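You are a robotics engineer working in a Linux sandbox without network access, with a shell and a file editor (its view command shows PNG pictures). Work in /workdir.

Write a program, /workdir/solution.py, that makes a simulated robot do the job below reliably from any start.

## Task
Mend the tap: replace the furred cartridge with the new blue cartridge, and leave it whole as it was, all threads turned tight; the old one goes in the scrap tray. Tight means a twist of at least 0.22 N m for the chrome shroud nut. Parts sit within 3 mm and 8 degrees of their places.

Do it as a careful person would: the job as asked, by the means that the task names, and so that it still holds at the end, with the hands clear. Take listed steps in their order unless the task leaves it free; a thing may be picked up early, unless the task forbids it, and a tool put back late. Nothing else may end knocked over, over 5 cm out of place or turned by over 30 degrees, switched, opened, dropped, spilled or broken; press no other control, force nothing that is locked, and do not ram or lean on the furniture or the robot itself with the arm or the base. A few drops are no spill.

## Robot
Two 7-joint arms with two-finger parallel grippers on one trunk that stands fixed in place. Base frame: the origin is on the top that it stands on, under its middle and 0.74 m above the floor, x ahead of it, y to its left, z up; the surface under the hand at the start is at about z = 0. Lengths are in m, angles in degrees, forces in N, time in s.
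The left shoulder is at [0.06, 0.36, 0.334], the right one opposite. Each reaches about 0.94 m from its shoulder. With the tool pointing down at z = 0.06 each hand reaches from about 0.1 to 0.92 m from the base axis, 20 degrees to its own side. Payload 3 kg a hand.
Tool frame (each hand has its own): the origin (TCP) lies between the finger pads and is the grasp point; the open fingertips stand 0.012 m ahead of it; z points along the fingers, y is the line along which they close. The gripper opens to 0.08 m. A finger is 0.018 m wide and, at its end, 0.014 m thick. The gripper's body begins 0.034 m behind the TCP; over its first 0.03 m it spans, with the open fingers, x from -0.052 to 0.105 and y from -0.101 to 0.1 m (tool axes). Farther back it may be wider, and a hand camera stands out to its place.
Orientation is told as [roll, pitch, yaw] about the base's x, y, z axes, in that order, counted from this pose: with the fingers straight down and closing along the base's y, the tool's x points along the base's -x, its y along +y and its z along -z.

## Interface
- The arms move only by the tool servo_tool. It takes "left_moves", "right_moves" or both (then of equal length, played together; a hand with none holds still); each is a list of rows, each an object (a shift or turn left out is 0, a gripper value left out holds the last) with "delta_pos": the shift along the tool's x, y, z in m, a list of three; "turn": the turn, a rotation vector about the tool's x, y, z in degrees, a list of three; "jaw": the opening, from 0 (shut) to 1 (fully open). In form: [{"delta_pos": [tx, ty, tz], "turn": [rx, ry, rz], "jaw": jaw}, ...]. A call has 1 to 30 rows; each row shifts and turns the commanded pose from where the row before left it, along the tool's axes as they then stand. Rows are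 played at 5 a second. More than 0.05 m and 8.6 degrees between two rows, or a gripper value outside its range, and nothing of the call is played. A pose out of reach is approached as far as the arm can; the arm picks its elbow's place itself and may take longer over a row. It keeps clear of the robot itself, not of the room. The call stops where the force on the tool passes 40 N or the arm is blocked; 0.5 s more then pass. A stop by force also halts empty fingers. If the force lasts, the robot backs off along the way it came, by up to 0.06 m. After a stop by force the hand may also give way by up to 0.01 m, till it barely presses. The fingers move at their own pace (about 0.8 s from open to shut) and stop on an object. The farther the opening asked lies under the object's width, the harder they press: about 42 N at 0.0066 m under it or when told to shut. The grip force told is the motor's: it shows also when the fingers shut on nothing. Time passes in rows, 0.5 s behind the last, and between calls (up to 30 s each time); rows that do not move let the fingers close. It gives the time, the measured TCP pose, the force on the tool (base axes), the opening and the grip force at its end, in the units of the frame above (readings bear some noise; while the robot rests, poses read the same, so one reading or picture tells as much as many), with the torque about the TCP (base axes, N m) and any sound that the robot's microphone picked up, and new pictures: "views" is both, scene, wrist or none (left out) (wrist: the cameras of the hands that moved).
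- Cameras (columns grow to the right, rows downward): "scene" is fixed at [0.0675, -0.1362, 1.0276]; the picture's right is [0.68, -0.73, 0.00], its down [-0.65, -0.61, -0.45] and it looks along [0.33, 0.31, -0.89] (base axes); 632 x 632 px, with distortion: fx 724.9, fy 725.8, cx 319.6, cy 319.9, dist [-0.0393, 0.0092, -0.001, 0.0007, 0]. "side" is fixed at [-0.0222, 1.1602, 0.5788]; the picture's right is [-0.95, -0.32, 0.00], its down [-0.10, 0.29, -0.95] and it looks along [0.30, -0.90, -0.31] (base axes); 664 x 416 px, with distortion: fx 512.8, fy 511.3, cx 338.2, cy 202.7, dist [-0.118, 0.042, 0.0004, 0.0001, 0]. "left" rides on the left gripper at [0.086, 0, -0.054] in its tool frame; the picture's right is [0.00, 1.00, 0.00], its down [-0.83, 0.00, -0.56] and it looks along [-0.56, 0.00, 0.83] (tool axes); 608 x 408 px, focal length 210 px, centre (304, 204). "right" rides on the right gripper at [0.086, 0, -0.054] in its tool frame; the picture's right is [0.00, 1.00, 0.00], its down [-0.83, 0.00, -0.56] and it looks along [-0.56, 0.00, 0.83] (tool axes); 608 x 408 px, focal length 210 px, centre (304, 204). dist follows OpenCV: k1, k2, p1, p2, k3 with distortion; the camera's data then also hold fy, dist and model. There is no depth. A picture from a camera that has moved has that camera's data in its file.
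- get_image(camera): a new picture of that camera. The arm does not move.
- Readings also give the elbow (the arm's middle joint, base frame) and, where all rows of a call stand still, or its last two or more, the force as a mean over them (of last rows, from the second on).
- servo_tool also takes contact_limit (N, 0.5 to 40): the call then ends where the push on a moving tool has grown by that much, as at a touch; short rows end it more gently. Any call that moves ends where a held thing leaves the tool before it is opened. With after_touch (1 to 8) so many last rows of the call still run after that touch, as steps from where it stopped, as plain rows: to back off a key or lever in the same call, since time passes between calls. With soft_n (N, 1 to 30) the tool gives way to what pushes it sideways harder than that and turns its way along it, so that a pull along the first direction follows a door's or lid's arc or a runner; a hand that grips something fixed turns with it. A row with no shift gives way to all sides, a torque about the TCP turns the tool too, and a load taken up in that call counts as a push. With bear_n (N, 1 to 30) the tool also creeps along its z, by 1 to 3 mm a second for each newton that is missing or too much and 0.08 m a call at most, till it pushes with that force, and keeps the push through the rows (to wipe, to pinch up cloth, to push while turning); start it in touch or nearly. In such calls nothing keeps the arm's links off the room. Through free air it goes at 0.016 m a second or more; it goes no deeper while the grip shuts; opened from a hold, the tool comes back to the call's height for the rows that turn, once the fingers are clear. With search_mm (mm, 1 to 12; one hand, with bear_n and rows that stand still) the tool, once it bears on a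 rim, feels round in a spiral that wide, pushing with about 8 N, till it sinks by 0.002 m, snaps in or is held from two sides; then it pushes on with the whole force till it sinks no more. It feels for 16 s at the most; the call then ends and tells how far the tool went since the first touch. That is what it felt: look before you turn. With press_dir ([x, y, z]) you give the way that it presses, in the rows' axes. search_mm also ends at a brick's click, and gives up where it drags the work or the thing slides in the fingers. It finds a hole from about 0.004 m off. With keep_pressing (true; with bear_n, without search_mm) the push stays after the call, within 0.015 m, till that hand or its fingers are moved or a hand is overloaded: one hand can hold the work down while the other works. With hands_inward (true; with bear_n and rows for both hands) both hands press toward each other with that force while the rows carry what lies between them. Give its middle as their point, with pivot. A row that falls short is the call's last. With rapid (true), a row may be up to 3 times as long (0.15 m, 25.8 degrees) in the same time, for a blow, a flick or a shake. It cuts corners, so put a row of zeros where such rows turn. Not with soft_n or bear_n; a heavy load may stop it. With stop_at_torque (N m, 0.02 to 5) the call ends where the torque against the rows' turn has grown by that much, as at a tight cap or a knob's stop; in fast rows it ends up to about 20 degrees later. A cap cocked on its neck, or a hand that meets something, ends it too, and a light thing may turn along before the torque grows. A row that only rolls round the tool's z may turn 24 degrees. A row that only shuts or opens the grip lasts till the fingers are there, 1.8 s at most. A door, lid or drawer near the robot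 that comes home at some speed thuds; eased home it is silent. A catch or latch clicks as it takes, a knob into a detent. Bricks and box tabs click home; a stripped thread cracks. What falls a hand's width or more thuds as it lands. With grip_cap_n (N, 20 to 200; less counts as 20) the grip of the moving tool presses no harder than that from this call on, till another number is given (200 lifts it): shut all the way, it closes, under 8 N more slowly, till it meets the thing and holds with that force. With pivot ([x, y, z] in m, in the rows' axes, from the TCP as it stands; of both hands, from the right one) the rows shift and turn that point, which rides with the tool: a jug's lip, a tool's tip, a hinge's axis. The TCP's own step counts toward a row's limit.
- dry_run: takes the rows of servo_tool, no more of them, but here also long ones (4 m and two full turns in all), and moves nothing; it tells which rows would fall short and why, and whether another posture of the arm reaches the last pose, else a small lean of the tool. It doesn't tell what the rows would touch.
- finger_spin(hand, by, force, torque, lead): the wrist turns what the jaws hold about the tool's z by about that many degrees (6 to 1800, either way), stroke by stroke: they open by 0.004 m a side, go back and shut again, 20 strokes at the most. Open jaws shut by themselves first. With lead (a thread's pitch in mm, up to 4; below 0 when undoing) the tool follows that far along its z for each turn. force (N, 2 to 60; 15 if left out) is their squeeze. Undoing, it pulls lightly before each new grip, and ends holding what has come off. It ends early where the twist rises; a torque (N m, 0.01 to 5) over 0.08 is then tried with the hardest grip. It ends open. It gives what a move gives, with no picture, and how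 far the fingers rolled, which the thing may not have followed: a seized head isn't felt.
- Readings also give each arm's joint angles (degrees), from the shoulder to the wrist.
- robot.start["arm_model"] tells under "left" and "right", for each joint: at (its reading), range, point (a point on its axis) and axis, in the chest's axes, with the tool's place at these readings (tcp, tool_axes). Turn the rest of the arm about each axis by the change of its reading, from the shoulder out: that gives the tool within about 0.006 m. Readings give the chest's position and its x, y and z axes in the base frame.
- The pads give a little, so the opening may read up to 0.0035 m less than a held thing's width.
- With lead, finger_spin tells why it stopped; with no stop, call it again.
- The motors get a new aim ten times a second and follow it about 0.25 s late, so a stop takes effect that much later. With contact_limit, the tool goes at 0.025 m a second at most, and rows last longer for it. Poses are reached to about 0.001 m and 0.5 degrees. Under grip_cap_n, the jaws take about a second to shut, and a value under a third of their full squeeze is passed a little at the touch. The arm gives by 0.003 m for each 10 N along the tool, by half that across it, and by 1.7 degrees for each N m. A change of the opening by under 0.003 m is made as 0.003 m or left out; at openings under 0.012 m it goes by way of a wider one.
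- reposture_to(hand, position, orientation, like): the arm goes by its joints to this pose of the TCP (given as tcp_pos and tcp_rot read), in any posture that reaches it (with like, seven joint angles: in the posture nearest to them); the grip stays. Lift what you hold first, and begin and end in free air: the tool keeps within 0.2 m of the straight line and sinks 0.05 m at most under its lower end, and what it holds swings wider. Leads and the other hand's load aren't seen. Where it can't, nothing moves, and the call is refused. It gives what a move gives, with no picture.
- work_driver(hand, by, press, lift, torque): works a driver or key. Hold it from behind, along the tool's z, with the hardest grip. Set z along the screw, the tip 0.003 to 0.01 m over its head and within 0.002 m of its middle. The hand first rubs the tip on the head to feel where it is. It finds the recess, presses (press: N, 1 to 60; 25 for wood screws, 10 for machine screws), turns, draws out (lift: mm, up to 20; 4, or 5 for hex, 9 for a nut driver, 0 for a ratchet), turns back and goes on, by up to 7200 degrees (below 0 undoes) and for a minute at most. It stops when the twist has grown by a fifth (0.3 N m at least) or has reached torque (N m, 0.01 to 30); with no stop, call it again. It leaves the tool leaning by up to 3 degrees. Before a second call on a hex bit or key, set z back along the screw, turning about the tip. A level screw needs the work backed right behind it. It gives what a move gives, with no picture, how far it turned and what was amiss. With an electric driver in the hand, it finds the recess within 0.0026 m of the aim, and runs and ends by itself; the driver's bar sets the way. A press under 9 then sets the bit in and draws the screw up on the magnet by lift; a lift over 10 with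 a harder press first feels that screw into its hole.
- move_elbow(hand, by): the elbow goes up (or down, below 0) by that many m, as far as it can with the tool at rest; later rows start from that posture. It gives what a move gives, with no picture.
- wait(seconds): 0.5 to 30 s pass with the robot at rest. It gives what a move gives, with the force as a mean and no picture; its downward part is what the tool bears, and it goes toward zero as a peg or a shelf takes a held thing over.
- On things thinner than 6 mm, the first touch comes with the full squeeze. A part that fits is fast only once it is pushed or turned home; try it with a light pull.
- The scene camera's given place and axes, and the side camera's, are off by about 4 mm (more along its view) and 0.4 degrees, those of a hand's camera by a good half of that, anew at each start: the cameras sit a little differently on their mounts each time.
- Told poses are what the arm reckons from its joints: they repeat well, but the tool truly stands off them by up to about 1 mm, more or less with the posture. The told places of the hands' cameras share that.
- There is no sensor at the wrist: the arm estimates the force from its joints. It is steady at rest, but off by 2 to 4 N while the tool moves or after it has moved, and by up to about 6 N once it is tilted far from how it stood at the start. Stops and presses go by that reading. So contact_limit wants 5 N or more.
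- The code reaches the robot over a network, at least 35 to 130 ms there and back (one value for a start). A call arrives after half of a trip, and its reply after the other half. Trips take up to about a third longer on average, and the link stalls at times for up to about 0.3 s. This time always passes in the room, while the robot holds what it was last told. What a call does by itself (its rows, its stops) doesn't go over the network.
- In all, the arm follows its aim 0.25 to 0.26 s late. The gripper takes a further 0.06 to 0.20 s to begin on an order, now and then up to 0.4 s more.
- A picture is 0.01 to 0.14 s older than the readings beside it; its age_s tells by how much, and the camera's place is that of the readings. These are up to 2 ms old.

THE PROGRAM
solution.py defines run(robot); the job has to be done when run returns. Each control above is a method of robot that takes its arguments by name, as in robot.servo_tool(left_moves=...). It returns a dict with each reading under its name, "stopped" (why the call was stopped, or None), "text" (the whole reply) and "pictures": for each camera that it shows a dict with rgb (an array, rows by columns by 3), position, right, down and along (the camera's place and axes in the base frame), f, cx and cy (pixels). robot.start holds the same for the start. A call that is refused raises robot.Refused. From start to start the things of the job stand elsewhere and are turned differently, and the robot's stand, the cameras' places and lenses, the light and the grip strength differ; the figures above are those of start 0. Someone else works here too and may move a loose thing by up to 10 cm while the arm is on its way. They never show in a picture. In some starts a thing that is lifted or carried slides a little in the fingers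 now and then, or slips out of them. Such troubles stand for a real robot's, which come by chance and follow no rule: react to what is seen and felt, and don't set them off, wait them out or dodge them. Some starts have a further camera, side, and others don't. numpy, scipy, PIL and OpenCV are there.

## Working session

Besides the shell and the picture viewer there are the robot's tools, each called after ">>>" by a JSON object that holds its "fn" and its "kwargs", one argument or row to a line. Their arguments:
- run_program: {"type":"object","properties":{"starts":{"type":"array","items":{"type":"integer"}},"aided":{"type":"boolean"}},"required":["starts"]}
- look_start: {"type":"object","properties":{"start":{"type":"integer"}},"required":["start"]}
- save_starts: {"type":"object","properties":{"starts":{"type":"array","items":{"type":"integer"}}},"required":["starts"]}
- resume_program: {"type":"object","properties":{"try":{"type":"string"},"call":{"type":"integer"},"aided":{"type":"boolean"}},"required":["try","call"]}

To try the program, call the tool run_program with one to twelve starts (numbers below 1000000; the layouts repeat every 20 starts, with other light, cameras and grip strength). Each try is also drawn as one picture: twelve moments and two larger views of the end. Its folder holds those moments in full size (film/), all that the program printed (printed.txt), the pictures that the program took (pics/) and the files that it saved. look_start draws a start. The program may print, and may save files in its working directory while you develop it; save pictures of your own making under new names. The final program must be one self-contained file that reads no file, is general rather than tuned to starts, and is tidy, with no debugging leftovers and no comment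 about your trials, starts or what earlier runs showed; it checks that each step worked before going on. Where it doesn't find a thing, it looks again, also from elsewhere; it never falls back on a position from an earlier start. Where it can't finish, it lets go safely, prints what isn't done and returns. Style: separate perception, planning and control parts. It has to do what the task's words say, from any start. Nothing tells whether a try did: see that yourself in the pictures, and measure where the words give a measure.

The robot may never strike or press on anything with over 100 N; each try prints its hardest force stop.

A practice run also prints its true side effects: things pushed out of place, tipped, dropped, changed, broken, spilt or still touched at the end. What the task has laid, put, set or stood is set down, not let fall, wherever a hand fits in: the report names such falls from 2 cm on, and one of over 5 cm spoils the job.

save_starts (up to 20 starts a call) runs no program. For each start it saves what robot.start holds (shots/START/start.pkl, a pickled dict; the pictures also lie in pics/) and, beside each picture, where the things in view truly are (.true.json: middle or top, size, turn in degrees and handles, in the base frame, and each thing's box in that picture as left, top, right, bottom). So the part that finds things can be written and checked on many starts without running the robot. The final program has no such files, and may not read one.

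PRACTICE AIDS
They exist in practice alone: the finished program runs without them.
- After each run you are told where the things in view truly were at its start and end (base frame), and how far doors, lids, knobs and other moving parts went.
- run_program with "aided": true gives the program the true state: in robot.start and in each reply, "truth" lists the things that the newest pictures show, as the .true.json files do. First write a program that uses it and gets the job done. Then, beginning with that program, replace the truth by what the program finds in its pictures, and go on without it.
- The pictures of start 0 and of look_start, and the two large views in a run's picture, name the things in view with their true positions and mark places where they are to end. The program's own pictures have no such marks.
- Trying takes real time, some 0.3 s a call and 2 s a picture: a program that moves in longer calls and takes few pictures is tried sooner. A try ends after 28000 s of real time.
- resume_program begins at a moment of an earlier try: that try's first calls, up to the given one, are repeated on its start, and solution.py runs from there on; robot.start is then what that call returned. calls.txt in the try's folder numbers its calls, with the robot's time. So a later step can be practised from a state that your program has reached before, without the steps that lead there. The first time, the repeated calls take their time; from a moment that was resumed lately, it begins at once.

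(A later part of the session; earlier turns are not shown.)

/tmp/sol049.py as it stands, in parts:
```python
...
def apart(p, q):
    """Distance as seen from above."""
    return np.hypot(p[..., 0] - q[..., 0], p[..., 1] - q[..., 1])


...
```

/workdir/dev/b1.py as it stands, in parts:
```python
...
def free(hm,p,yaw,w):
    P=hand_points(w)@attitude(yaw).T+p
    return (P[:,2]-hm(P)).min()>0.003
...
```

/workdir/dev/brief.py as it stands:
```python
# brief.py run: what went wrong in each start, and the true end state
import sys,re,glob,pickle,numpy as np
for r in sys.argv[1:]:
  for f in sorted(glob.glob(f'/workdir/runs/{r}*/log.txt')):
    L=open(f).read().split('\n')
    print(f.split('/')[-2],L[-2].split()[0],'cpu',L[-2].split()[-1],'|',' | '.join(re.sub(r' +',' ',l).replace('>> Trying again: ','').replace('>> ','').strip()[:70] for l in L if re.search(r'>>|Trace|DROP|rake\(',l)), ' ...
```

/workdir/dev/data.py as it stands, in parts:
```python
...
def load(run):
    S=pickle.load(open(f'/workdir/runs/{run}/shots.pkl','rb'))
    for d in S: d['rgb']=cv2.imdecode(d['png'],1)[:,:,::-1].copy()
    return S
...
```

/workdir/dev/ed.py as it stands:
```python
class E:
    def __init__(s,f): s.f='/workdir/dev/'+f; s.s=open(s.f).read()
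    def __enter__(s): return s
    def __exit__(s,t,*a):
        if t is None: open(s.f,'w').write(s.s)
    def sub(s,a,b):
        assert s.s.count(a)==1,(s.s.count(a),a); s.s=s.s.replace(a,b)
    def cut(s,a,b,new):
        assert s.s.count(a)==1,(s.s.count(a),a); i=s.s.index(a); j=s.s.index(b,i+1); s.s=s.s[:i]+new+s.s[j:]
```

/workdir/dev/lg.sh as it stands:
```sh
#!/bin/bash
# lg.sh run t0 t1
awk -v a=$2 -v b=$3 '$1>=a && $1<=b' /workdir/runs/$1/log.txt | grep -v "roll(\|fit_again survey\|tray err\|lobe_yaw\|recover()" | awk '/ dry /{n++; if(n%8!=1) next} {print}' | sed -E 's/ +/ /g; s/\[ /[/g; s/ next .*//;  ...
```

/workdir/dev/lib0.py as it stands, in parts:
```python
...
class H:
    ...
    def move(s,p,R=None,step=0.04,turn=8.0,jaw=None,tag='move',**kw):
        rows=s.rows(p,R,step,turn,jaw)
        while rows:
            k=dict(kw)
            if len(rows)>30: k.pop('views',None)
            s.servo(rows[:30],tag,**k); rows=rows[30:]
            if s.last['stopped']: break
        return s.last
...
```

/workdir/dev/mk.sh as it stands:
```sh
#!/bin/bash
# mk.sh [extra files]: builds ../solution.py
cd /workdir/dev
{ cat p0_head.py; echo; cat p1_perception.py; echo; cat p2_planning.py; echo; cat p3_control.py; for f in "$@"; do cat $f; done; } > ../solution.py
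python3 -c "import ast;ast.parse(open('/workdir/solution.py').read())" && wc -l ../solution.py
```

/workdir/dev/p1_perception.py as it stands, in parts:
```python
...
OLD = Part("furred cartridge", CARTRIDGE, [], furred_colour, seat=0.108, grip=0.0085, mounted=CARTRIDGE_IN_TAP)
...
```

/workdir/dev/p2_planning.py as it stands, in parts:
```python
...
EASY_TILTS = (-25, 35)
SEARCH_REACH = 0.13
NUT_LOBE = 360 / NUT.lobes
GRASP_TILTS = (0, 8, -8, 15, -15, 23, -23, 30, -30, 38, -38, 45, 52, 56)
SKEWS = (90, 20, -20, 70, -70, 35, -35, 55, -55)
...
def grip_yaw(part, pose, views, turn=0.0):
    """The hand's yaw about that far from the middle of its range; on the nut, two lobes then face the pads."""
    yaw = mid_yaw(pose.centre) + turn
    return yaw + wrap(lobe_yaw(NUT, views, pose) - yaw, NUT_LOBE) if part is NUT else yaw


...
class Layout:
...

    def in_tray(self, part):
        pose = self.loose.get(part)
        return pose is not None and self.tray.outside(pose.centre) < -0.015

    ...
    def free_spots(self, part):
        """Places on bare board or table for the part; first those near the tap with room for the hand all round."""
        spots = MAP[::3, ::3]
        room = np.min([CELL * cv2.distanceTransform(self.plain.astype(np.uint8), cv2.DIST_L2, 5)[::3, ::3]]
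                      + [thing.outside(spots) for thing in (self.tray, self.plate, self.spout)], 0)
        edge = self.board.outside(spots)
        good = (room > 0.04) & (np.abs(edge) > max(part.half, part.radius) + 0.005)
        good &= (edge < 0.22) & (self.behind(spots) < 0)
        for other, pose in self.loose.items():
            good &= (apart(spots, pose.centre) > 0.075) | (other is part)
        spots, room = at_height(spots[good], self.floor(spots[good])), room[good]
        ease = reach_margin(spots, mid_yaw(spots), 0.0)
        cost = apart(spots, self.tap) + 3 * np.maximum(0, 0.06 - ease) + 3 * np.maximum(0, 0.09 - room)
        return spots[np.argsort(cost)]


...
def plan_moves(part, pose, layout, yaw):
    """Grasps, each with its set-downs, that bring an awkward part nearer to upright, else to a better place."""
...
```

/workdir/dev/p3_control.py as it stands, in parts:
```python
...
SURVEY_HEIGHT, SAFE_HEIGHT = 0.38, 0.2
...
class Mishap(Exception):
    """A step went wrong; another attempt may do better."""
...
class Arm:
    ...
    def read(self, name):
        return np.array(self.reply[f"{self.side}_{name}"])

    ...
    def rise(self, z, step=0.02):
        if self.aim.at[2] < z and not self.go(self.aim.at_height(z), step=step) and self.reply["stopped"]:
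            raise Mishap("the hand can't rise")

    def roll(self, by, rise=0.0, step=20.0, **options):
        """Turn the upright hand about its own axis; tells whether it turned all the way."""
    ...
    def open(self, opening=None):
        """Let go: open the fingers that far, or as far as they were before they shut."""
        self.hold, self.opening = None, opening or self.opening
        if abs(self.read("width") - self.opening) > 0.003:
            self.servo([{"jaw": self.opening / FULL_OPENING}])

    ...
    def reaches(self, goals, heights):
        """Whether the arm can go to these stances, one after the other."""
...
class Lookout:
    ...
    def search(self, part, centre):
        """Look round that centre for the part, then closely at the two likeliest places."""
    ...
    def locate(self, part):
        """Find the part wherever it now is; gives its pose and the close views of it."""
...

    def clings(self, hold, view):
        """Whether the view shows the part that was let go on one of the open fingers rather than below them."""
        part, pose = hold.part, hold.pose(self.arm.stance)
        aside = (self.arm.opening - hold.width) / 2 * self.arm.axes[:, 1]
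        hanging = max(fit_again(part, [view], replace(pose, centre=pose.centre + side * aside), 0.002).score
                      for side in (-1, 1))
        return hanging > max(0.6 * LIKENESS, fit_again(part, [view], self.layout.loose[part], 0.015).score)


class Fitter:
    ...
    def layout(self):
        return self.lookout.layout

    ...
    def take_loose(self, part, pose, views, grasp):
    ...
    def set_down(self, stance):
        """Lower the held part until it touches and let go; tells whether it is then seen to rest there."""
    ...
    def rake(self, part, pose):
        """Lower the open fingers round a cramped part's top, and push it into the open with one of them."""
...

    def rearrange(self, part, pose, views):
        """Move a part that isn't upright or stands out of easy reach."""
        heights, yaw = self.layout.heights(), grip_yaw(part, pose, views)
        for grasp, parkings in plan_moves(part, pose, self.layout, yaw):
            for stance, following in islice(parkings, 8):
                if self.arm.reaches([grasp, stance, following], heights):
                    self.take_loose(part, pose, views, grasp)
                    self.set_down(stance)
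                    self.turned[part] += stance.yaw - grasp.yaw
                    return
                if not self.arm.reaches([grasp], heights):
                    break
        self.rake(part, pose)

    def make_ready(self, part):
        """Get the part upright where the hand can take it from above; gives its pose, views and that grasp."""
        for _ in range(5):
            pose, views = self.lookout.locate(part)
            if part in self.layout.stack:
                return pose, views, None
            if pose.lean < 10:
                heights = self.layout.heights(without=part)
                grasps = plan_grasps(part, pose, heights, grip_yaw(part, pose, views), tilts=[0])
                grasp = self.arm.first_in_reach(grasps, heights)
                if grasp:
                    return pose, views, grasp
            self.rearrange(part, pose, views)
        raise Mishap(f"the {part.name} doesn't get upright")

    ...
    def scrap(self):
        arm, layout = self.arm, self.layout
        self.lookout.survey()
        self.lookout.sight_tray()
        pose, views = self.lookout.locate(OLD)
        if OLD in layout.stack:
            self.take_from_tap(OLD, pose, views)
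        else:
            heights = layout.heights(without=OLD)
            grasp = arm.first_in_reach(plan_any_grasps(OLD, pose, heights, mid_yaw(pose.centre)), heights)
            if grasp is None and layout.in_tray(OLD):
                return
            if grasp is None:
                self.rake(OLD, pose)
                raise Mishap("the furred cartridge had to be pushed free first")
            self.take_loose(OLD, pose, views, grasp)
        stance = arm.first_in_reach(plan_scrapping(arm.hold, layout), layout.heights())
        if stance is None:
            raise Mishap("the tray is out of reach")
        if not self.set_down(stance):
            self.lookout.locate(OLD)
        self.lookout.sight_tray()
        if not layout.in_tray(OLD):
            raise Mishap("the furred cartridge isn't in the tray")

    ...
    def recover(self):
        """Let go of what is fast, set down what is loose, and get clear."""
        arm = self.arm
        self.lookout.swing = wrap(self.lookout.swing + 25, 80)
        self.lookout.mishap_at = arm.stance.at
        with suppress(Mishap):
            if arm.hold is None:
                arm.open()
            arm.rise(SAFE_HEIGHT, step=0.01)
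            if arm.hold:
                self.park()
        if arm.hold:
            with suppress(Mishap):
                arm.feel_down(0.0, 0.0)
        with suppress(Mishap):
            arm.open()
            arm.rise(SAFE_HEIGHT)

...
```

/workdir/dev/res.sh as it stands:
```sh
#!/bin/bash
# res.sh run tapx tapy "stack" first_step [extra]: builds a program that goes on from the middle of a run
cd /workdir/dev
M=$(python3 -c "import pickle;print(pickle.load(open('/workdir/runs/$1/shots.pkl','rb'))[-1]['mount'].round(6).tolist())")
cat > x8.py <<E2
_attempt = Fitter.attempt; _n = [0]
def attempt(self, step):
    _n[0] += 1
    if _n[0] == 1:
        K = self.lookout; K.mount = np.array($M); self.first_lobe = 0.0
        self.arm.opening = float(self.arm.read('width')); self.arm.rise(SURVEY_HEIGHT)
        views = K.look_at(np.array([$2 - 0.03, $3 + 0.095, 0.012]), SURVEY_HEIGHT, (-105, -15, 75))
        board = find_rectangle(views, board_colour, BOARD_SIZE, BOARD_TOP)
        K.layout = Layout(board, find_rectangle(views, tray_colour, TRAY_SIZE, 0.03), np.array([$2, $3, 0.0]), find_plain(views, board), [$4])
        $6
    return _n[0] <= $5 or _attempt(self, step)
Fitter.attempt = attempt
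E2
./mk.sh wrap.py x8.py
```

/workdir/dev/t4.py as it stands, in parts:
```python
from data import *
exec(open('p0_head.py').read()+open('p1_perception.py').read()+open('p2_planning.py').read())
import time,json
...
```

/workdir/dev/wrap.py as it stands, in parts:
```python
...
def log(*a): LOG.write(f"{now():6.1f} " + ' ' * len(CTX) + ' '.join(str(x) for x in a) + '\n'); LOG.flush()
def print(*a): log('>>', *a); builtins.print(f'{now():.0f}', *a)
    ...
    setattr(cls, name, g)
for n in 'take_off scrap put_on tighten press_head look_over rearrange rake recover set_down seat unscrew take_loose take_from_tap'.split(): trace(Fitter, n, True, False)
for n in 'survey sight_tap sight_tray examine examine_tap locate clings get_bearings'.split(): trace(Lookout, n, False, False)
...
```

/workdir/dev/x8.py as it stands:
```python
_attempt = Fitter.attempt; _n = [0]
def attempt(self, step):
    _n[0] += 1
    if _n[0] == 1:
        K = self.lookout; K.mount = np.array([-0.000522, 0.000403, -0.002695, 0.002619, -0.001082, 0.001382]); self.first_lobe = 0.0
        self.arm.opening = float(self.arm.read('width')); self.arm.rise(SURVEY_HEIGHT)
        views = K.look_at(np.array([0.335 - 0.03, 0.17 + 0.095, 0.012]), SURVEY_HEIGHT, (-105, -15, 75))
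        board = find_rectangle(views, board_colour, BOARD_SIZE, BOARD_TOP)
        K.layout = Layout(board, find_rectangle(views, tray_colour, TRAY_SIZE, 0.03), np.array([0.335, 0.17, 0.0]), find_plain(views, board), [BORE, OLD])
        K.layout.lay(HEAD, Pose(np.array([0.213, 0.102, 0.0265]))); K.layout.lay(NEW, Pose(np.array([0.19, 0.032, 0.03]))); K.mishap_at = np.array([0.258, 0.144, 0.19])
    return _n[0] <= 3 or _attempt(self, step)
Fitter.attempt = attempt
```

```bash
cd /workdir/dev; ./lg.sh 059_start150 357 1380 165 | grep -v "reposture\|fit_again\|examine head at.*score 0.[012]\|examine OLD\|examine NEW at.*score 0.[012]" | head -90
```

```text
 373.9 take_off(NUT)
 399.4 fit_loose locate NUT at [263.1 113.9 36.5] lean 90 score 0.23 err [-0.9 3.9 -3.5] tilt 137
 411.8 fit_loose examine NUT at [265.4 110.8 36.5] lean 90 score 0.27 err [1.4 0.8 -3.5] tilt 137
 411.8 fit_perched examine NUT at [263.5 109.5 35.3] lean 134 score 0.44 err [-0.5 -0.5 -4.7] tilt 137 [4.7s]
 426.4 fit_loose examine NUT at [256.9 116.6 36.5] lean 90 score 0.24 err [-7.1 6.6 -3.5] tilt 137
 426.4 fit_perched examine NUT at [263.6 110.6 36.6] lean 134 score 0.42 err [-0.4 0.6 -3.4] tilt 137 [4.7s]
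 440.2 fit_loose examine NUT at [261.9 101.8 36.5] lean 90 score 0.26 err [-2.1 -8.2 -3.5] tilt 137
 440.2 fit_perched examine NUT at [264. 109.9 36.4] lean 135 score 0.43 err [0. -0.1 -3.6] tilt 137 [4.6s]
 440.2 rearrange(NUT,.,.)
 440.2 rake(NUT,.)
 440.2 scrap()
 473.7 fit_on_tap sight_tap OLD at [334.5 170.5 108. ] lean 0 score 0.44 err [-0.5 0.5 0. ] tilt 0 
 473.7 take_from_tap(OLD,.,.)
 484.2 shut_on(OLD) -> . <[334.5 171. 117. ] y108 t0> w 26.4 F [-3.1 0.9 1. ]
 488.0 set_down(<[343.5 346. 54.5] y113 t0>)
 494.8 feel_down(0.0545,0.0140) -> True <[344.9 346.8 55. ] y112 t-0> w 26.4 F [-0.4 1.9 2.1]
 500.4 put_on(NEW)
 510.3 fit_on_tap sight_tap bore 0.54 err [-0.6 0.3] 
 519.1 fit_loose examine NEW at [188.7 31.6 30. ] lean 0 score 0.48 err [-1.3 -0.4 0. ] tilt 0
 519.1 take_loose(NEW,.,.,<[188.7 31.6 37.5] y117 t0>)
 529.5 shut_on(NEW) -> . <[188.8 31.9 37.6] y117 t-0> w 26.4 F [0.5 1. 1.3]
 531.2 seat(107.6433)
 539.7 feel_down(0.1156,0.0040) -> True <[333.5 170.7 115.5] y108 t-0> w 26.4 F [-0.9 2.2 1.6]
 549.4 feel_down(0.1260,0.0050) -> True <[334.3 171. 126.3] y108 t-0> w 20.3 F [0.5 1.1 2.1]
 549.4 touch_top() -> 0.0003 <[334.3 171. 126.3] y108 t-0> w 20.3 F [0.5 1.1 2.1]
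 549.4 put_on(NUT)
 560.2 fit_on_tap sight_tap NEW at [334.7 170.8 108. ] lean 0 score 0.44 err [0.7 0.8 0. ] tilt 0 
 568.4 fit_loose examine NUT at [266.5 104.6 36.5] lean 90 score 0.27 err [2.5 -5.4 -3.5] tilt 137
 568.4 fit_perched examine NUT at [263.6 109.3 39.9] lean 140 score 0.46 err [-0.4 -0.7 -0.1] tilt 137 [4.4s]
 568.4 rearrange(NUT,.,.)
 568.4 rake(NUT,.)
 582.9 note [244.1 118.6 69.2] ["stopped in row 7 (right hand): the force on the tool changed by as much as was asked; the commanded pose now lies on the row's lin"]
 593.6 fit_loose examine NUT at [266. 107.5 36.5] lean 90 score 0.29 err [2. -8.5 -2.5] tilt 138
 593.6 fit_perched examine NUT at [263.3 116.8 38.1] lean 138 score 0.46 err [-0.7 0.8 -0.9] tilt 138 [4.4s]
 593.6 rearrange(NUT,.,.)
 593.6 rake(NUT,.)
 626.2 fit_loose examine head at [157. 138.1 14.5] lean 0 score 0.30 err [-6. 1.1 -7.5] tilt 27
 626.2 fit_loose examine NUT at [211.7 126.2 26.5] lean 180 score 0.31 err [0.7 -0.8 -0.5] tilt 180
 626.2 fit_askew examine NUT at [207.6 128.9 29.8] lean 159 score 0.39 err [-3.4 1.9 2.8] tilt 180 
 626.2 fit_perched examine NUT at [207.7 128.8 30. ] lean 159 score 0.39 err [-3.3 1.8 3. ] tilt 180 [4.3s]
 646.4 fit_loose locate NUT at [211. 126.9 26.5] lean 180 score 0.41 err [0. -0.1 -0.5] tilt 180
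 658.8 fit_loose examine NUT at [209. 126.3 26.5] lean 180 score 0.28 err [-2. -0.7 -0.5] tilt 180
 658.8 fit_perched examine NUT at [210.6 125.9 24.5] lean 7 score 0.33 err [-0.4 -1.1 -2.5] tilt 180 [4.3s]
 672.2 fit_loose examine NUT at [155.8 140.8 14.5] lean 0 score 0.25 err [-55.2 13.8 -12.5] tilt 180
 672.2 fit_askew examine NUT at [155.7 139. 17.4] lean 7 score 0.31 err [-55.3 12. -9.6] tilt 180 
 672.2 fit_perched examine NUT at [155.5 138.9 17.8] lean 6 score 0.31 err [-55.5 11.9 -9.2] tilt 180 [4.4s]
 692.1 fit_loose locate NUT at [209.8 126.3 26.5] lean 180 score 0.51 err [-1.2 -0.7 -0.5] tilt 180
 704.1 fit_loose examine NUT at [212.6 126.7 26.5] lean 180 score 0.30 err [1.6 -0.3 -0.5] tilt 180
 704.1 fit_perched examine NUT at [209.4 123.7 29.4] lean 169 score 0.33 err [-1.6 -3.3 2.4] tilt 180 [4.4s]
 717.7 fit_loose examine NUT at [155.7 140.4 14.5] lean 0 score 0.23 err [-55.3 13.4 -12.5] tilt 180
 717.7 fit_askew examine NUT at [156.3 138.4 18.2] lean 9 score 0.31 err [-54.7 11.4 -8.8] tilt 180 
 717.7 fit_perched examine NUT at [156.3 138.4 18.2] lean 9 score 0.31 err [-54.7 11.4 -8.8] tilt 180 [4.2s]
 737.2 fit_loose locate NUT at [211.5 126.7 26.5] lean 180 score 0.32 err [0.5 -0.3 -0.5] tilt 180
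 750.0 fit_loose examine NUT at [208.9 126.3 26.5] lean 180 score 0.29 err [-2.1 -0.7 -0.5] tilt 180
 750.0 fit_perched examine NUT at [208. 123.6 31. ] lean 154 score 0.34 err [-3. -3.4 4. ] tilt 180 [4.5s]
 763.5 fit_loose examine NUT at [168.1 130.1 24.5] lean 90 score 0.25 err [-42.9 3.1 -2.5] tilt 180
 763.5 fit_perched examine NUT at [157.1 137. 17.5] lean 8 score 0.30 err [-53.9 10. -9.5] tilt 180 [4.5s]
 783.3 fit_loose locate NUT at [372.8 -12.1 24.5] lean 90 score 0.18 err [161.8 -139.1 -2.5] tilt 180
 800.8 fit_loose locate NUT at [470.3 183.6 24.5] lean 90 score 0.23 err [259.3 56.6 -2.5] tilt 180
 820.1 fit_loose examine NUT at [468.2 183.1 24.5] lean 90 score 0.26 err [257.2 56.1 -2.5] tilt 180
 820.1 fit_perched examine NUT at [474.7 183.7 10.8] lean 93 score 0.31 err [263.7 56.7 -16.2] tilt 180 [4.6s]
 835.9 fit_loose examine NUT at [450.5 294.7 24.5] lean 90 score 0.21 err [239.5 167.7 -2.5] tilt 180
 835.9 fit_perched examine NUT at [469.2 317.4 14.6] lean 78 score 0.27 err [258.2 190.4 -12.4] tilt 180 [4.6s]
 857.0 fit_loose locate NUT at [62.7 -273.9 24.5] lean 90 score 0.19 err [-148.3 -400.9 -2.5] tilt 180
 878.5 fit_loose locate NUT at [294.4 -104.1 24.5] lean 90 score 0.14 err [83.4 -231.1 -2.5] tilt 180
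 901.2 fit_loose locate NUT at [471.3 407.4 24.5] lean 90 score 0.20 err [260.3 280.4 -2.5] tilt 180
 915.2 fit_loose examine NUT at [448.9 411.1 24.5] lean 90 score 0.20 err [237.9 284.1 -2.5] tilt 180
 915.2 fit_perched examine NUT at [454.4 401.5 48.7] lean 70 score 0.24 err [243.4 274.5 21.7] tilt 180 [4.7s]
 930.2 fit_loose examine NUT at [376.5 442. 36.5] lean 90 score 0.08 err [165.5 315. 9.5] tilt 180
 930.2 fit_askew examine NUT at [380.8 444.3 34.5] lean 80 score 0.17 err [169.8 317.3 7.5] tilt 180 
 942.4 fit_on_tap examine_tap NUT at [333.2 171.4 112.5] lean 0 score 0.12 err [122.2 44.4 85.5] tilt 180 
 942.4 fit_perched examine_tap NUT at [332.1 171.7 108.1] lean 96 score 0.24 err [121.1 44.7 81.1] tilt 180 [4.5s]
 942.4 rearrange(NUT,.,.)
 942.4 take_loose(NUT,.,.,<[211.7 126.2 34. ] y80 t-30>)
 953.1 note [210.4 125.4 56.7] ["stopped in row 9 (right hand): the force on the tool changed by as much as was asked; the commanded pose now lies on the row's lin"]
 955.9 >> Trying again: the fingers met something on their way to the NUT.
 959.8 put_on(NUT)
 969.8 fit_on_tap sight_tap NEW at [334.4 170.9 108. ] lean 0 score 0.50 err [0.4 0.9 0. ] tilt 0 
 978.0 fit_loose examine NUT at [207.8 127. 26.5] lean 180 score 0.29 err [-3.2 -0. -0.5] tilt 180
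 978.0 fit_askew examine NUT at [206.4 128.1 28.4] lean 157 score 0.35 err [-4.6 1.1 1.4] tilt 180 
 978.0 fit_perched examine NUT at [205.8 128. 28.3] lean 156 score 0.35 err [-5.2 1. 1.3] tilt 180 [4.5s]
 997.6 fit_loose locate NUT at [210.9 126.9 26.5] lean 180 score 0.38 err [-0.1 -0.1 -0.5] tilt 180
1009.8 fit_loose examine NUT at [206.9 127.4 26.5] lean 180 score 0.28 err [-4.1 0.4 -0.5] tilt 180
1009.8 fit_askew examine NUT at [205.9 127.9 28.8] lean 156 score 0.35 err [-5.1 0.9 1.8] tilt 180 
1009.8 fit_perched examine NUT at [206.9 127.4 29.9] lean 158 score 0.35 err [-4.1 0.4 2.9] tilt 180 [4.9s]
1023.9 fit_loose examine head at [160.5 136.6 14.7] lean 180 score 0.33 err [-0.5 0.6 -7.3] tilt 25
1023.9 fit_loose examine NUT at [153.3 138.3 14.5] lean 0 score 0.28 err [-57.7 11.3 -12.5] tilt 180
1023.9 fit_perched examine NUT at [158.2 139.8 15.4] lean 106 score 0.35 err [-52.8 12.8 -11.6] tilt 180 [4.8s]
1044.4 fit_loose locate NUT at [210.3 125.9 26.5] lean 180 score 0.45 err [-0.7 -1.1 -0.5] tilt 180
1060.7 fit_loose examine NUT at [212.2 126.6 26.5] lean 180 score 0.31 err [1.2 -0.4 -0.5] tilt 180
```

```bash
cd /workdir/dev; ./py - <<'E'
from ed import *
with E('p3_control.py') as e:
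    e.cut("    def rearrange(self, part, pose, views):","    def make_ready(self, part):",'''    def move(self, part, pose, views):
        """Set the loose part down on a free spot, nearer to upright if need be; tells whether there was a way."""
        heights, yaw = self.layout.heights(), grip_yaw(part, pose, views)
        for grasp, parkings in plan_moves(part, pose, self.layout, yaw):
            for stance, following in islice(parkings, 8):
                if self.arm.reaches([grasp, stance, following], heights):
                    self.take_loose(part, pose, views, grasp)
                    self.set_down(stance)
                    self.turned[part] += stance.yaw - grasp.yaw
                    return True
                if not self.arm.reaches([grasp], heights):
                    break
        return False

    def make_room(self, part, pose):
        """Take away a neighbour of the cramped part, or else push the part itself free."""
        for other in self.layout.parts_near(pose.centre, PARKING_GAP - 0.005):
            if other not in (part, OLD) and self.move(other, *self.lookout.locate(other)):
                return
        self.rake(part, pose)

''')
    e.sub("""            self.rearrange(part, pose, views)
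""","""            if not self.move(part, pose, views):
                self.make_room(part, pose)
""")
    e.sub("""        for _ in range(5):
            pose, views = self.lookout.locate(part)""","""        for _ in range(6):
            pose, views = self.lookout.locate(part)""")
    e.sub("""                self.rake(OLD, pose)
                raise Mishap("the furred cartridge had to be pushed free first")""","""                self.make_room(OLD, pose)
                raise Mishap("the furred cartridge had to be freed first")""")
    e.sub("""    def clings(self, hold, view):""",'''    def review(self):
        """Look again for the parts near the last mishap, which may have been knocked."""
        for part in self.layout.parts_near(self.mishap_at, 0.12) if self.layout else ():
            self.locate(part)

    def clings(self, hold, view):''')
    e.sub('''        """Let go of what is fast, set down what is loose, and get clear."""''','''        """Let go of what is fast, set down what is loose, get clear, and see how things lie."""''')
    e.sub("""        with suppress(Mishap):
            arm.open()
            arm.rise(SAFE_HEIGHT)

""","""        with suppress(Mishap):
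            arm.open()
            arm.rise(SAFE_HEIGHT)
            self.lookout.review()
            arm.rise(SAFE_HEIGHT)

""")
with E('p2_planning.py') as e:
    e.sub("""SEARCH_REACH = 0.13
""","""SEARCH_REACH = 0.13
PARKING_GAP = 0.075                       # between the middles of parts that are set down
""")
    e.sub("(apart(spots, pose.centre) > 0.075)","(apart(spots, pose.centre) > PARKING_GAP)")
    e.sub("""    def in_tray(self, part):""","""    def parts_near(self, point, reach):
        return [part for part, pose in self.loose.items() if apart(pose.centre, point) < reach]

    def in_tray(self, part):""")
with E('wrap.py') as e:
    e.sub("look_over rearrange rake","look_over move make_room rake")
with E('brief.py') as e:
    e.sub("sum('rearrange(' in l","sum(' move(' in l")
E
awk 'length>120' p*.py
./res.sh 058_start150 0.335 0.17 "BORE, OLD" 3 "K.layout.lay(HEAD, Pose(np.array([0.213, 0.102, 0.0265]))); K.layout.lay(NEW, Pose(np.array([0.19, 0.032, 0.03]))); K.mishap_at = np.array([0.258, 0.144, 0.19])"
```

```text
1747 ../solution.py
```

>>> {"fn": "resume_program", "kwargs": {
  "try": "058_start150",
  "call": 219,
  "aided": true
}}

```text
start 150: the program ran to its end; ended at 1228 s after 523 calls; force stops 0; side effects: none; picture: runs/060_start150/film.png
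truly, at the start (base frame, m): blue cartridge middle [0.222, 0.321, 0.042], turned -162.0 degrees; chrome shroud nut middle [0.335, 0.17, 0.104], turned -90.0 degrees; white tap head middle [0.335, 0.17, 0.137], turned -90.0 degrees; scrap top [0.365, 0.375, 0.016], turned -90.0 degrees; pillar tap leaflet middle [0.554, 0.272, 0.133], turned -91.0 degrees; yellow t-shirt middle [0.387, -0.095, 0.022], its own corners (two of the hem, then the upper outer ends) [[0.337, -0.118, 0.003], [0.391, -0.089, 0.002], [0.419, -0.157, 0.001], [0.343, 0.02, 0.002]], the middle of its top edge [0.432, -0.06, 0.002], 22% lying open; scrap tray middle [0.365, 0.375, 0.023], turned -90.0 degrees; east sash window middle [0.965, 0.15, 0.552], slid to 0.0 (shut 0.0, open 0.45)
truly, at the end (base frame, m): blue cartridge middle [0.338, 0.173, 0.108], turned -169.0 degrees; chrome shroud nut middle [0.338, 0.173, 0.104], turned 138.0 degrees; white tap head middle [0.338, 0.173, 0.137], turned -109.0 degrees; furred cartridge middle [0.346, 0.346, 0.046], turned -81.0 degrees; scrap top [0.365, 0.375, 0.016], turned -90.0 degrees; scrap tray middle [0.365, 0.375, 0.023], turned -90.0 degrees; tap parts board middle [0.305, 0.265, 0.006], turned -90.0 degrees; pillar tap body middle [0.31, 0.175, 0.057], turned -93.0 degrees; pillar tap leaflet middle [0.554, 0.272, 0.133], turned -91.0 degrees
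truly, parts that move: east sash window slides from 0 (shut) to 450 (open) mm: 0 at the start, 0 to 0 on the way, 0 at the end
1011 The shroud nut took a twist of 0.57 N m.
1039 Trying again: the head isn't where it was.
1228 The tap is mended.
```

```bash
cd /workdir/dev; grep "move(\|make_room\|rake(\|take_loose(\|set_down(\|note\|>>\|wring\|seat(" ../runs/060_start150/log.txt | sed -E 's/ +/ /g; s/shroud nut/NUT/g; s/blue cartridge/NEW/g; s/furred cartridge/OLD/g' | cut -c1-170; ./py - <<'E'
import pickle
S=pickle.load(open('/workdir/runs/060_start150/shots.pkl','rb')); last=None
for d in S:
    x=d['truth'].get('pillar tap body')
    if x and (x['centre'],x['yaw'])!=last: last=(x['centre'],x['yaw']); print(round(d['t']),d['tag'][-60:],last)
E
```

```text
 424.9 move(NUT,.,.)
 424.9 make_room(NUT,.)
 439.1 move(head,.,.)
 439.1 take_loose(head,.,.,<[212.7 101.6 34.3] y187 t8>)
 451.4 set_down(<[143. 112. 22.3] y172 t8>)
 468.4 move(NUT,.,.)
 468.4 make_room(NUT,.)
 468.4 rake(NUT,.)
 544.9 move(NUT,.,.)
 544.9 take_loose(NUT,.,.,<[228.9 139.9 32. ] y212 t23>)
 564.3 set_down(<[229.4 109.7 34. ] y212 t23>)
 581.1 move(NUT,.,.)
 581.1 take_loose(NUT,.,.,<[232.5 111.6 34. ] y32 t-30>)
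 593.2 set_down(<[174.9 -44.7 29.4] y47 t45>)
 612.0 move(NUT,.,.)
 612.0 take_loose(NUT,.,.,<[172.7 -46.1 24.5] y228 t38>)
 630.4 set_down(<[186.3 -51.8 28.9] y228 t-25>)
 698.4 set_down(<[345. 346. 54.5] y112 t0>)
 729.6 take_loose(NEW,.,.,<[188.8 31.8 37.5] y117 t0>)
 742.0 seat(107.4540)
 784.2 take_loose(NUT,.,.,<[190.1 -45. 22. ] y111 t0>)
 797.6 seat(107.6045)
 808.4 note [336.8 172.8 116.8] ['the right tool went since the first touch: [-0.0003, -0.0009, -0.0057]', 'stopped in row 10 (right hand): it sank and bears again, or is
 899.6 note [337.1 173.1 114.3] ['stopped in row 10 (right hand): the torque grew by the amount asked; the commanded pose is now the measured one']
 974.5 wring(-0.3500) -> False <[337.2 173.1 113.6] y-38 t0> w 48.3 F [ 0.6 2.2 -2.3] Tz -0.21
 982.0 note [337.6 173.3 114.7] ['stopped in row 24 (right hand): the torque grew by the amount asked; the commanded pose is now the measured one']
 990.8 wring(-0.1700) -> True <[337.6 173.3 114.7] y66 t-0> w 48.2 F [0.1 0.6 1. ] Tz 0.34
 996.4 note [337.4 172.8 115. ] ['stopped in row 2 (right hand): the torque grew by the amount asked; the commanded pose is now the measured one']
 998.8 wring(-0.0800) -> True <[337.4 172.8 114.9] y183 t-0> w 48.2 F [0.6 3.3 2.4] Tz 0.49
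1011.0 >> The NUT took a twist of 0.57 N m.
1031.6 take_loose(head,.,.,<[143.1 112.4 16.5] y155 t0>)
1039.1 >> Trying again: the head isn't where it was.
1109.4 move(head,.,.)
1109.4 take_loose(head,.,.,<[119.7 200.2 18.5] y249 t15>)
1126.5 set_down(<[188. 49. 18.5] y249 t15>)
1144.8 take_loose(head,.,.,<[187.9 49.8 16.5] y98 t0>)
1156.1 seat(92.6107)
1163.7 note [337.2 172.9 140. ] ['the right tool went since the first touch: [-0.0004, -0.001, -0.0131]', 'stopped in row 10 (right hand): it sank and bears again, or is 
1190.1 note [338.4 175.6 162.4] ['heard: snap']
1228.0 >> The tap is mended.
365  ([0.307, 0.17, 0.057], -90.0)
573 ove(shroud nut,.,.)/set_down(<[229.4 109.7  34. ] y212 t23>) ([0.31, 0.174, 0.057], -93.0)
1196 look_over()/sight_tap() ([0.31, 0.175, 0.057], -93.0)
```

```bash
cd /workdir/dev; cat > tz.sh <<'E'
#!/bin/bash
# tz.sh run t0 t1: the twist readings while tightening
awk -v a=$2 -v b=$3 '$1>=a && $1<=b' ../runs/$1/log.txt | sed -E 's/ +/ /g' | grep "roll(\|shut_on\|wring" | sed -E 's/^ ?([0-9.]+) (roll\([-0-9]+|shut_on|wring\([-0-9.]+).* y([-0-9]+) .*Tz (.*)/\2:\3:\4/' | sed 's/roll(-2://' | tr '\n' ' '; echo
E
chmod +x tz.sh; ./tz.sh 060_start150 970 1000; ./py - <<'E'
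import glob,re,numpy as np
# the last two strokes of every logged run: turn and readings
for f in sorted(glob.glob('/workdir/runs/05[3-8]*/log.txt'))[:40:2]:
    L=[l for l in open(f) if re.search(r'roll\(-|shut_on\(shroud|wring',l)]
    w=[i for i,l in enumerate(L) if 'wring' in l]
    if not w: continue
    s=[i for i,l in enumerate(L[:w[-1]]) if 'shut_on' in l][-1]
    g=lambda l:(int(re.search(r' y(-?\d+) ',l)[1]),float(l.split('Tz')[1]))
    print(f.split('/')[-2],'before',[g(l) for l in L[w[-2]-3:w[-2]]],'last',[g(l) for l in L[s:w[-1]]])
E
```

```text
-28:-0.08 -30:0.0 -32:0.04 -34:-0.15 -36:-0.12 -38:-0.21 wring(-0.3500:-38:-0.21 roll(240:203:-0.16 shut_on:202:-0.19 roll(-180:71:-0.16 70:0.2 68:0.37 66:0.34 wring(-0.1700:66:0.34 roll(121:187:-0.15 shut_on:186:-0.18 roll(-180:185:-0.68 185:0.59 183:0.49 wring(-0.0800:183:0.49 
053_start76 before [(178, 0.31), (176, 0.75), (174, 0.92)] last [(204, -0.37), (201, -0.9), (201, 0.26), (201, 1.1), (199, 1.08)]
053_start78 before [(171, -0.24), (170, 0.54), (168, 0.55)] last [(169, -0.01), (167, -0.6), (167, 0.43), (165, 0.74)]
053_start80 before [(172, -0.21), (171, 0.48), (170, 0.54)] last [(170, -0.04), (168, -0.27), (168, 0.37), (166, 0.42), (164, 0.65), (162, 0.67)]
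053_start82 before [(51, 0.4), (50, 0.58), (48, 0.64)] last [(168, 0.12), (166, -0.49), (166, 0.5), (165, 0.86)]
053_start84 before [(168, -0.48), (168, 0.44), (166, 0.76)] last [(166, -0.17), (165, -0.53), (165, 0.42), (164, 0.86)]
053_start86 before [(171, 0.55), (169, 0.65), (167, 0.77)] last [(167, -0.02), (166, -0.65), (166, 0.57), (164, 0.76)]
054_start88 before [(182, -0.38), (182, 0.55), (180, 0.68)] last [(181, 0.28), (178, -0.55), (178, 0.47), (177, 1.03), (175, 1.01)]
054_start90 before [(186, -0.21), (186, 0.89), (184, 1.0)] last [(184, 0.07), (183, -0.28), (183, 0.79), (181, 0.97)]
054_start94 before [(58, 0.31), (57, 0.83), (55, 0.83)] last [(205, -0.13), (203, -0.75), (203, 0.44), (202, 0.84), (201, 1.0)]
056_start128 before [(32, 0.12), (30, 0.73), (28, 0.85)] last [(208, -0.1), (206, -1.05), (206, 0.44), (205, 0.48), (203, 0.72), (202, 1.14)]
056_start131 before [(169, 0.31), (167, 0.45), (165, 0.64)] last [(195, -0.04), (193, -0.53), (193, 0.33), (192, 1.28), (190, 1.09)]
056_start135 before [(178, -0.14), (177, 0.68), (176, 0.71)] last [(176, 0.13), (175, -0.23), (175, 0.59), (173, 0.94), (171, 1.01)]
056_start139 before [(186, 0.25), (184, 0.52), (182, 0.62)] last [(182, 0.08), (181, -0.46), (181, 0.47), (180, 0.97), (178, 0.97)]
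058_start157 before [(168, -0.35), (168, 0.51), (166, 0.69)] last [(166, -0.36), (165, -0.84), (165, 0.3), (164, 0.72)]
058_start88 before [(2, 0.28), (1, 0.57), (-1, 0.73)] last [(178, -0.01), (177, -0.53), (177, 0.41), (176, 0.86), (174, 0.99)]
```

```bash
cd /workdir/dev; awk '$2>940 && $2<946' ../runs/059_start150/calls.txt | head -3
./res.sh 059_start150 0.3345 0.1705 "BORE, NEW" 6 "K.layout.lay(HEAD, Pose(np.array([0.213, 0.102, 0.0265]))); K.layout.lay(NUT, Pose(np.array([0.211, 0.127, 0.0265]), -UP)); K.layout.lay(OLD, Pose(np.array([0.346, 0.346, 0.046]))); self.first_lobe = 22.5"; awk '$2>955 && $2<961' ../runs/059_start150/calls.txt
```

```text
505 942.4 s servo_tool
506 942.5 s get_image
1747 ../solution.py
510 955.9 s servo_tool
511 959.8 s servo_tool
512 960.0 s dry_run
```

>>> {"fn": "resume_program", "kwargs": {
  "try": "059_start150",
  "call": 511,
  "aided": true
}}

```text
start 150: the program ran to its end; ended at 1833 s after 477 calls; force stops 0; side effects: none; picture: runs/061_start150/film.png
truly, at the start (base frame, m): blue cartridge middle [0.222, 0.321, 0.042], turned -162.0 degrees; chrome shroud nut middle [0.335, 0.17, 0.104], turned -90.0 degrees; white tap head middle [0.335, 0.17, 0.137], turned -90.0 degrees; scrap top [0.365, 0.375, 0.016], turned -90.0 degrees; pillar tap leaflet middle [0.554, 0.272, 0.133], turned -91.0 degrees; yellow t-shirt middle [0.387, -0.095, 0.022], its own corners (two of the hem, then the upper outer ends) [[0.337, -0.118, 0.003], [0.391, -0.089, 0.002], [0.419, -0.157, 0.001], [0.343, 0.02, 0.002]], the middle of its top edge [0.432, -0.06, 0.002], 22% lying open; scrap tray middle [0.365, 0.375, 0.023], turned -90.0 degrees; east sash window middle [0.965, 0.15, 0.552], slid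 to 0.0 (shut 0.0, open 0.45)
truly, at the end (base frame, m): blue cartridge middle [0.335, 0.17, 0.108], turned -170.0 degrees; chrome shroud nut middle [0.335, 0.17, 0.104], turned 77.0 degrees; white tap head middle [0.335, 0.17, 0.137], turned -90.0 degrees; furred cartridge middle [0.346, 0.346, 0.046], turned -85.0 degrees; scrap top [0.365, 0.375, 0.016], turned -90.0 degrees; scrap tray middle [0.365, 0.375, 0.023], turned -90.0 degrees; tap parts board middle [0.305, 0.265, 0.006], turned -90.0 degrees; pillar tap leaflet middle [0.554, 0.272, 0.133], turned -91.0 degrees; pillar tap body middle [0.307, 0.17, 0.057], turned -90.0 degrees
truly, parts that move: east sash window slides from 0 (shut) to 450 (open) mm: 0 at the start, 0 to 0 on the way, 0 at the end
1008 Trying again: the fingers met something on their way to the shroud nut.
1696 The shroud nut took a twist of 0.80 N m.
1833 The tap is mended.
```

```bash
cd /workdir/dev; grep "move(\|make_room\|rake(\|take_loose(\|set_down(\|note\|>>\|seat(\|locate head\|recover" ../runs/061_start150/log.txt | sed -E 's/ +/ /g; s/shroud nut/NUT/g; s/blue cartridge/NEW/g; s/furred cartridge/OLD/g; s/ next .*//' | cut -c1-140 | head -40
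```

```text
 993.5 move(NUT,.,.)
 993.5 take_loose(NUT,.,.,<[209.5 126.6 34. ] y110 t-38>)
1004.6 note [210.5 126.8 47.1] ["stopped in row 12 (right hand): the force on the tool changed by as much as was asked; the commanded pose n
1007.9 >> Trying again: the fingers met something on their way to the NUT.
1007.9 recover()
1044.6 fit_loose locate head at [156.5 137.4 14.5] lean 0 score 0.37 err [-4.5 0.4 -7.5] tilt 24
1416.8 move(NUT,.,.)
1416.8 take_loose(NUT,.,.,<[212.3 127.2 34. ] y16 t-30>)
1432.6 set_down(<[195.2 40.1 29.4] y1 t45>)
1452.4 move(NUT,.,.)
1452.4 take_loose(NUT,.,.,<[192.1 40.9 27.9] y2 t-15>)
1469.2 set_down(<[188.2 40. 31.3] y2 t45>)
1489.0 take_loose(NUT,.,.,<[193.4 40.3 22. ] y92 t0>)
1502.9 seat(107.6104)
1610.8 note [334.2 169.9 114.3] ['stopped in row 8 (right hand): the torque grew by the amount asked; the commanded pose is now the measured
1682.2 note [334.7 169.6 115.3] ['stopped in row 2 (right hand): the torque grew by the amount asked; the commanded pose is now the measured
1695.6 >> The NUT took a twist of 0.80 N m.
1714.2 move(head,.,.)
1714.2 take_loose(head,.,.,<[158.1 136.6 23.6] y179 t15>)
1732.1 set_down(<[188. 22. 18.5] y179 t-10>)
1749.2 take_loose(head,.,.,<[189.3 22.5 16.5] y116 t0>)
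1761.0 seat(110.7600)
1768.9 note [333.8 170.6 140.3] ['the right tool went since the first touch: [-0.0003, -0.0003, -0.0124]', 'stopped in row 10 (right hand): 
1794.7 note [333.9 170.7 162.3] ['heard: snap']
1832.8 >> The tap is mended.
```

```bash
cd /workdir/dev; cp p0_head.py p1_perception.py p2_planning.py p3_control.py keep/; ./mk.sh; cd ..; awk 'length>120' solution.py; grep -n -i "truth\|pickle\|inject\|debug\|todo\|start [0-9]\|trial" solution.py; python3 - <<'E'
import ast,re,collections
src=open('/workdir/solution.py').read(); t=ast.parse(src)
words=collections.Counter(re.findall(r'\w+',src))
names=[n.name for n in ast.walk(t) if isinstance(n,(ast.FunctionDef,ast.ClassDef))]
names+=[x.id for n in t.body if isinstance(n,ast.Assign) for g in n.targets for x in ast.walk(g) if isinstance(x,ast.Name)]
names+=[a.name for n in t.body if isinstance(n,ast.ImportFrom) for a in n.names]
print('used only once:',[n for n in names if words[n]<2])
print('file calls:',[n.lineno for n in ast.walk(t) if isinstance(n,ast.Call) and isinstance(n.func,ast.Name) and n.func.id in('open','exec','eval')])
E
grep -n "print(" solution.py
```

```text
1644 ../solution.py
used only once: []
file calls: []
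1572:        print(f"The shroud nut took a twist of {twist:.2f} N m.")
1620:                print(f"Trying again: {mishap}.")
1638:                print("Not done: " + "; ".join(name for name, _ in steps[done:]) + ".")
1640:        print("The tap is mended.")
```

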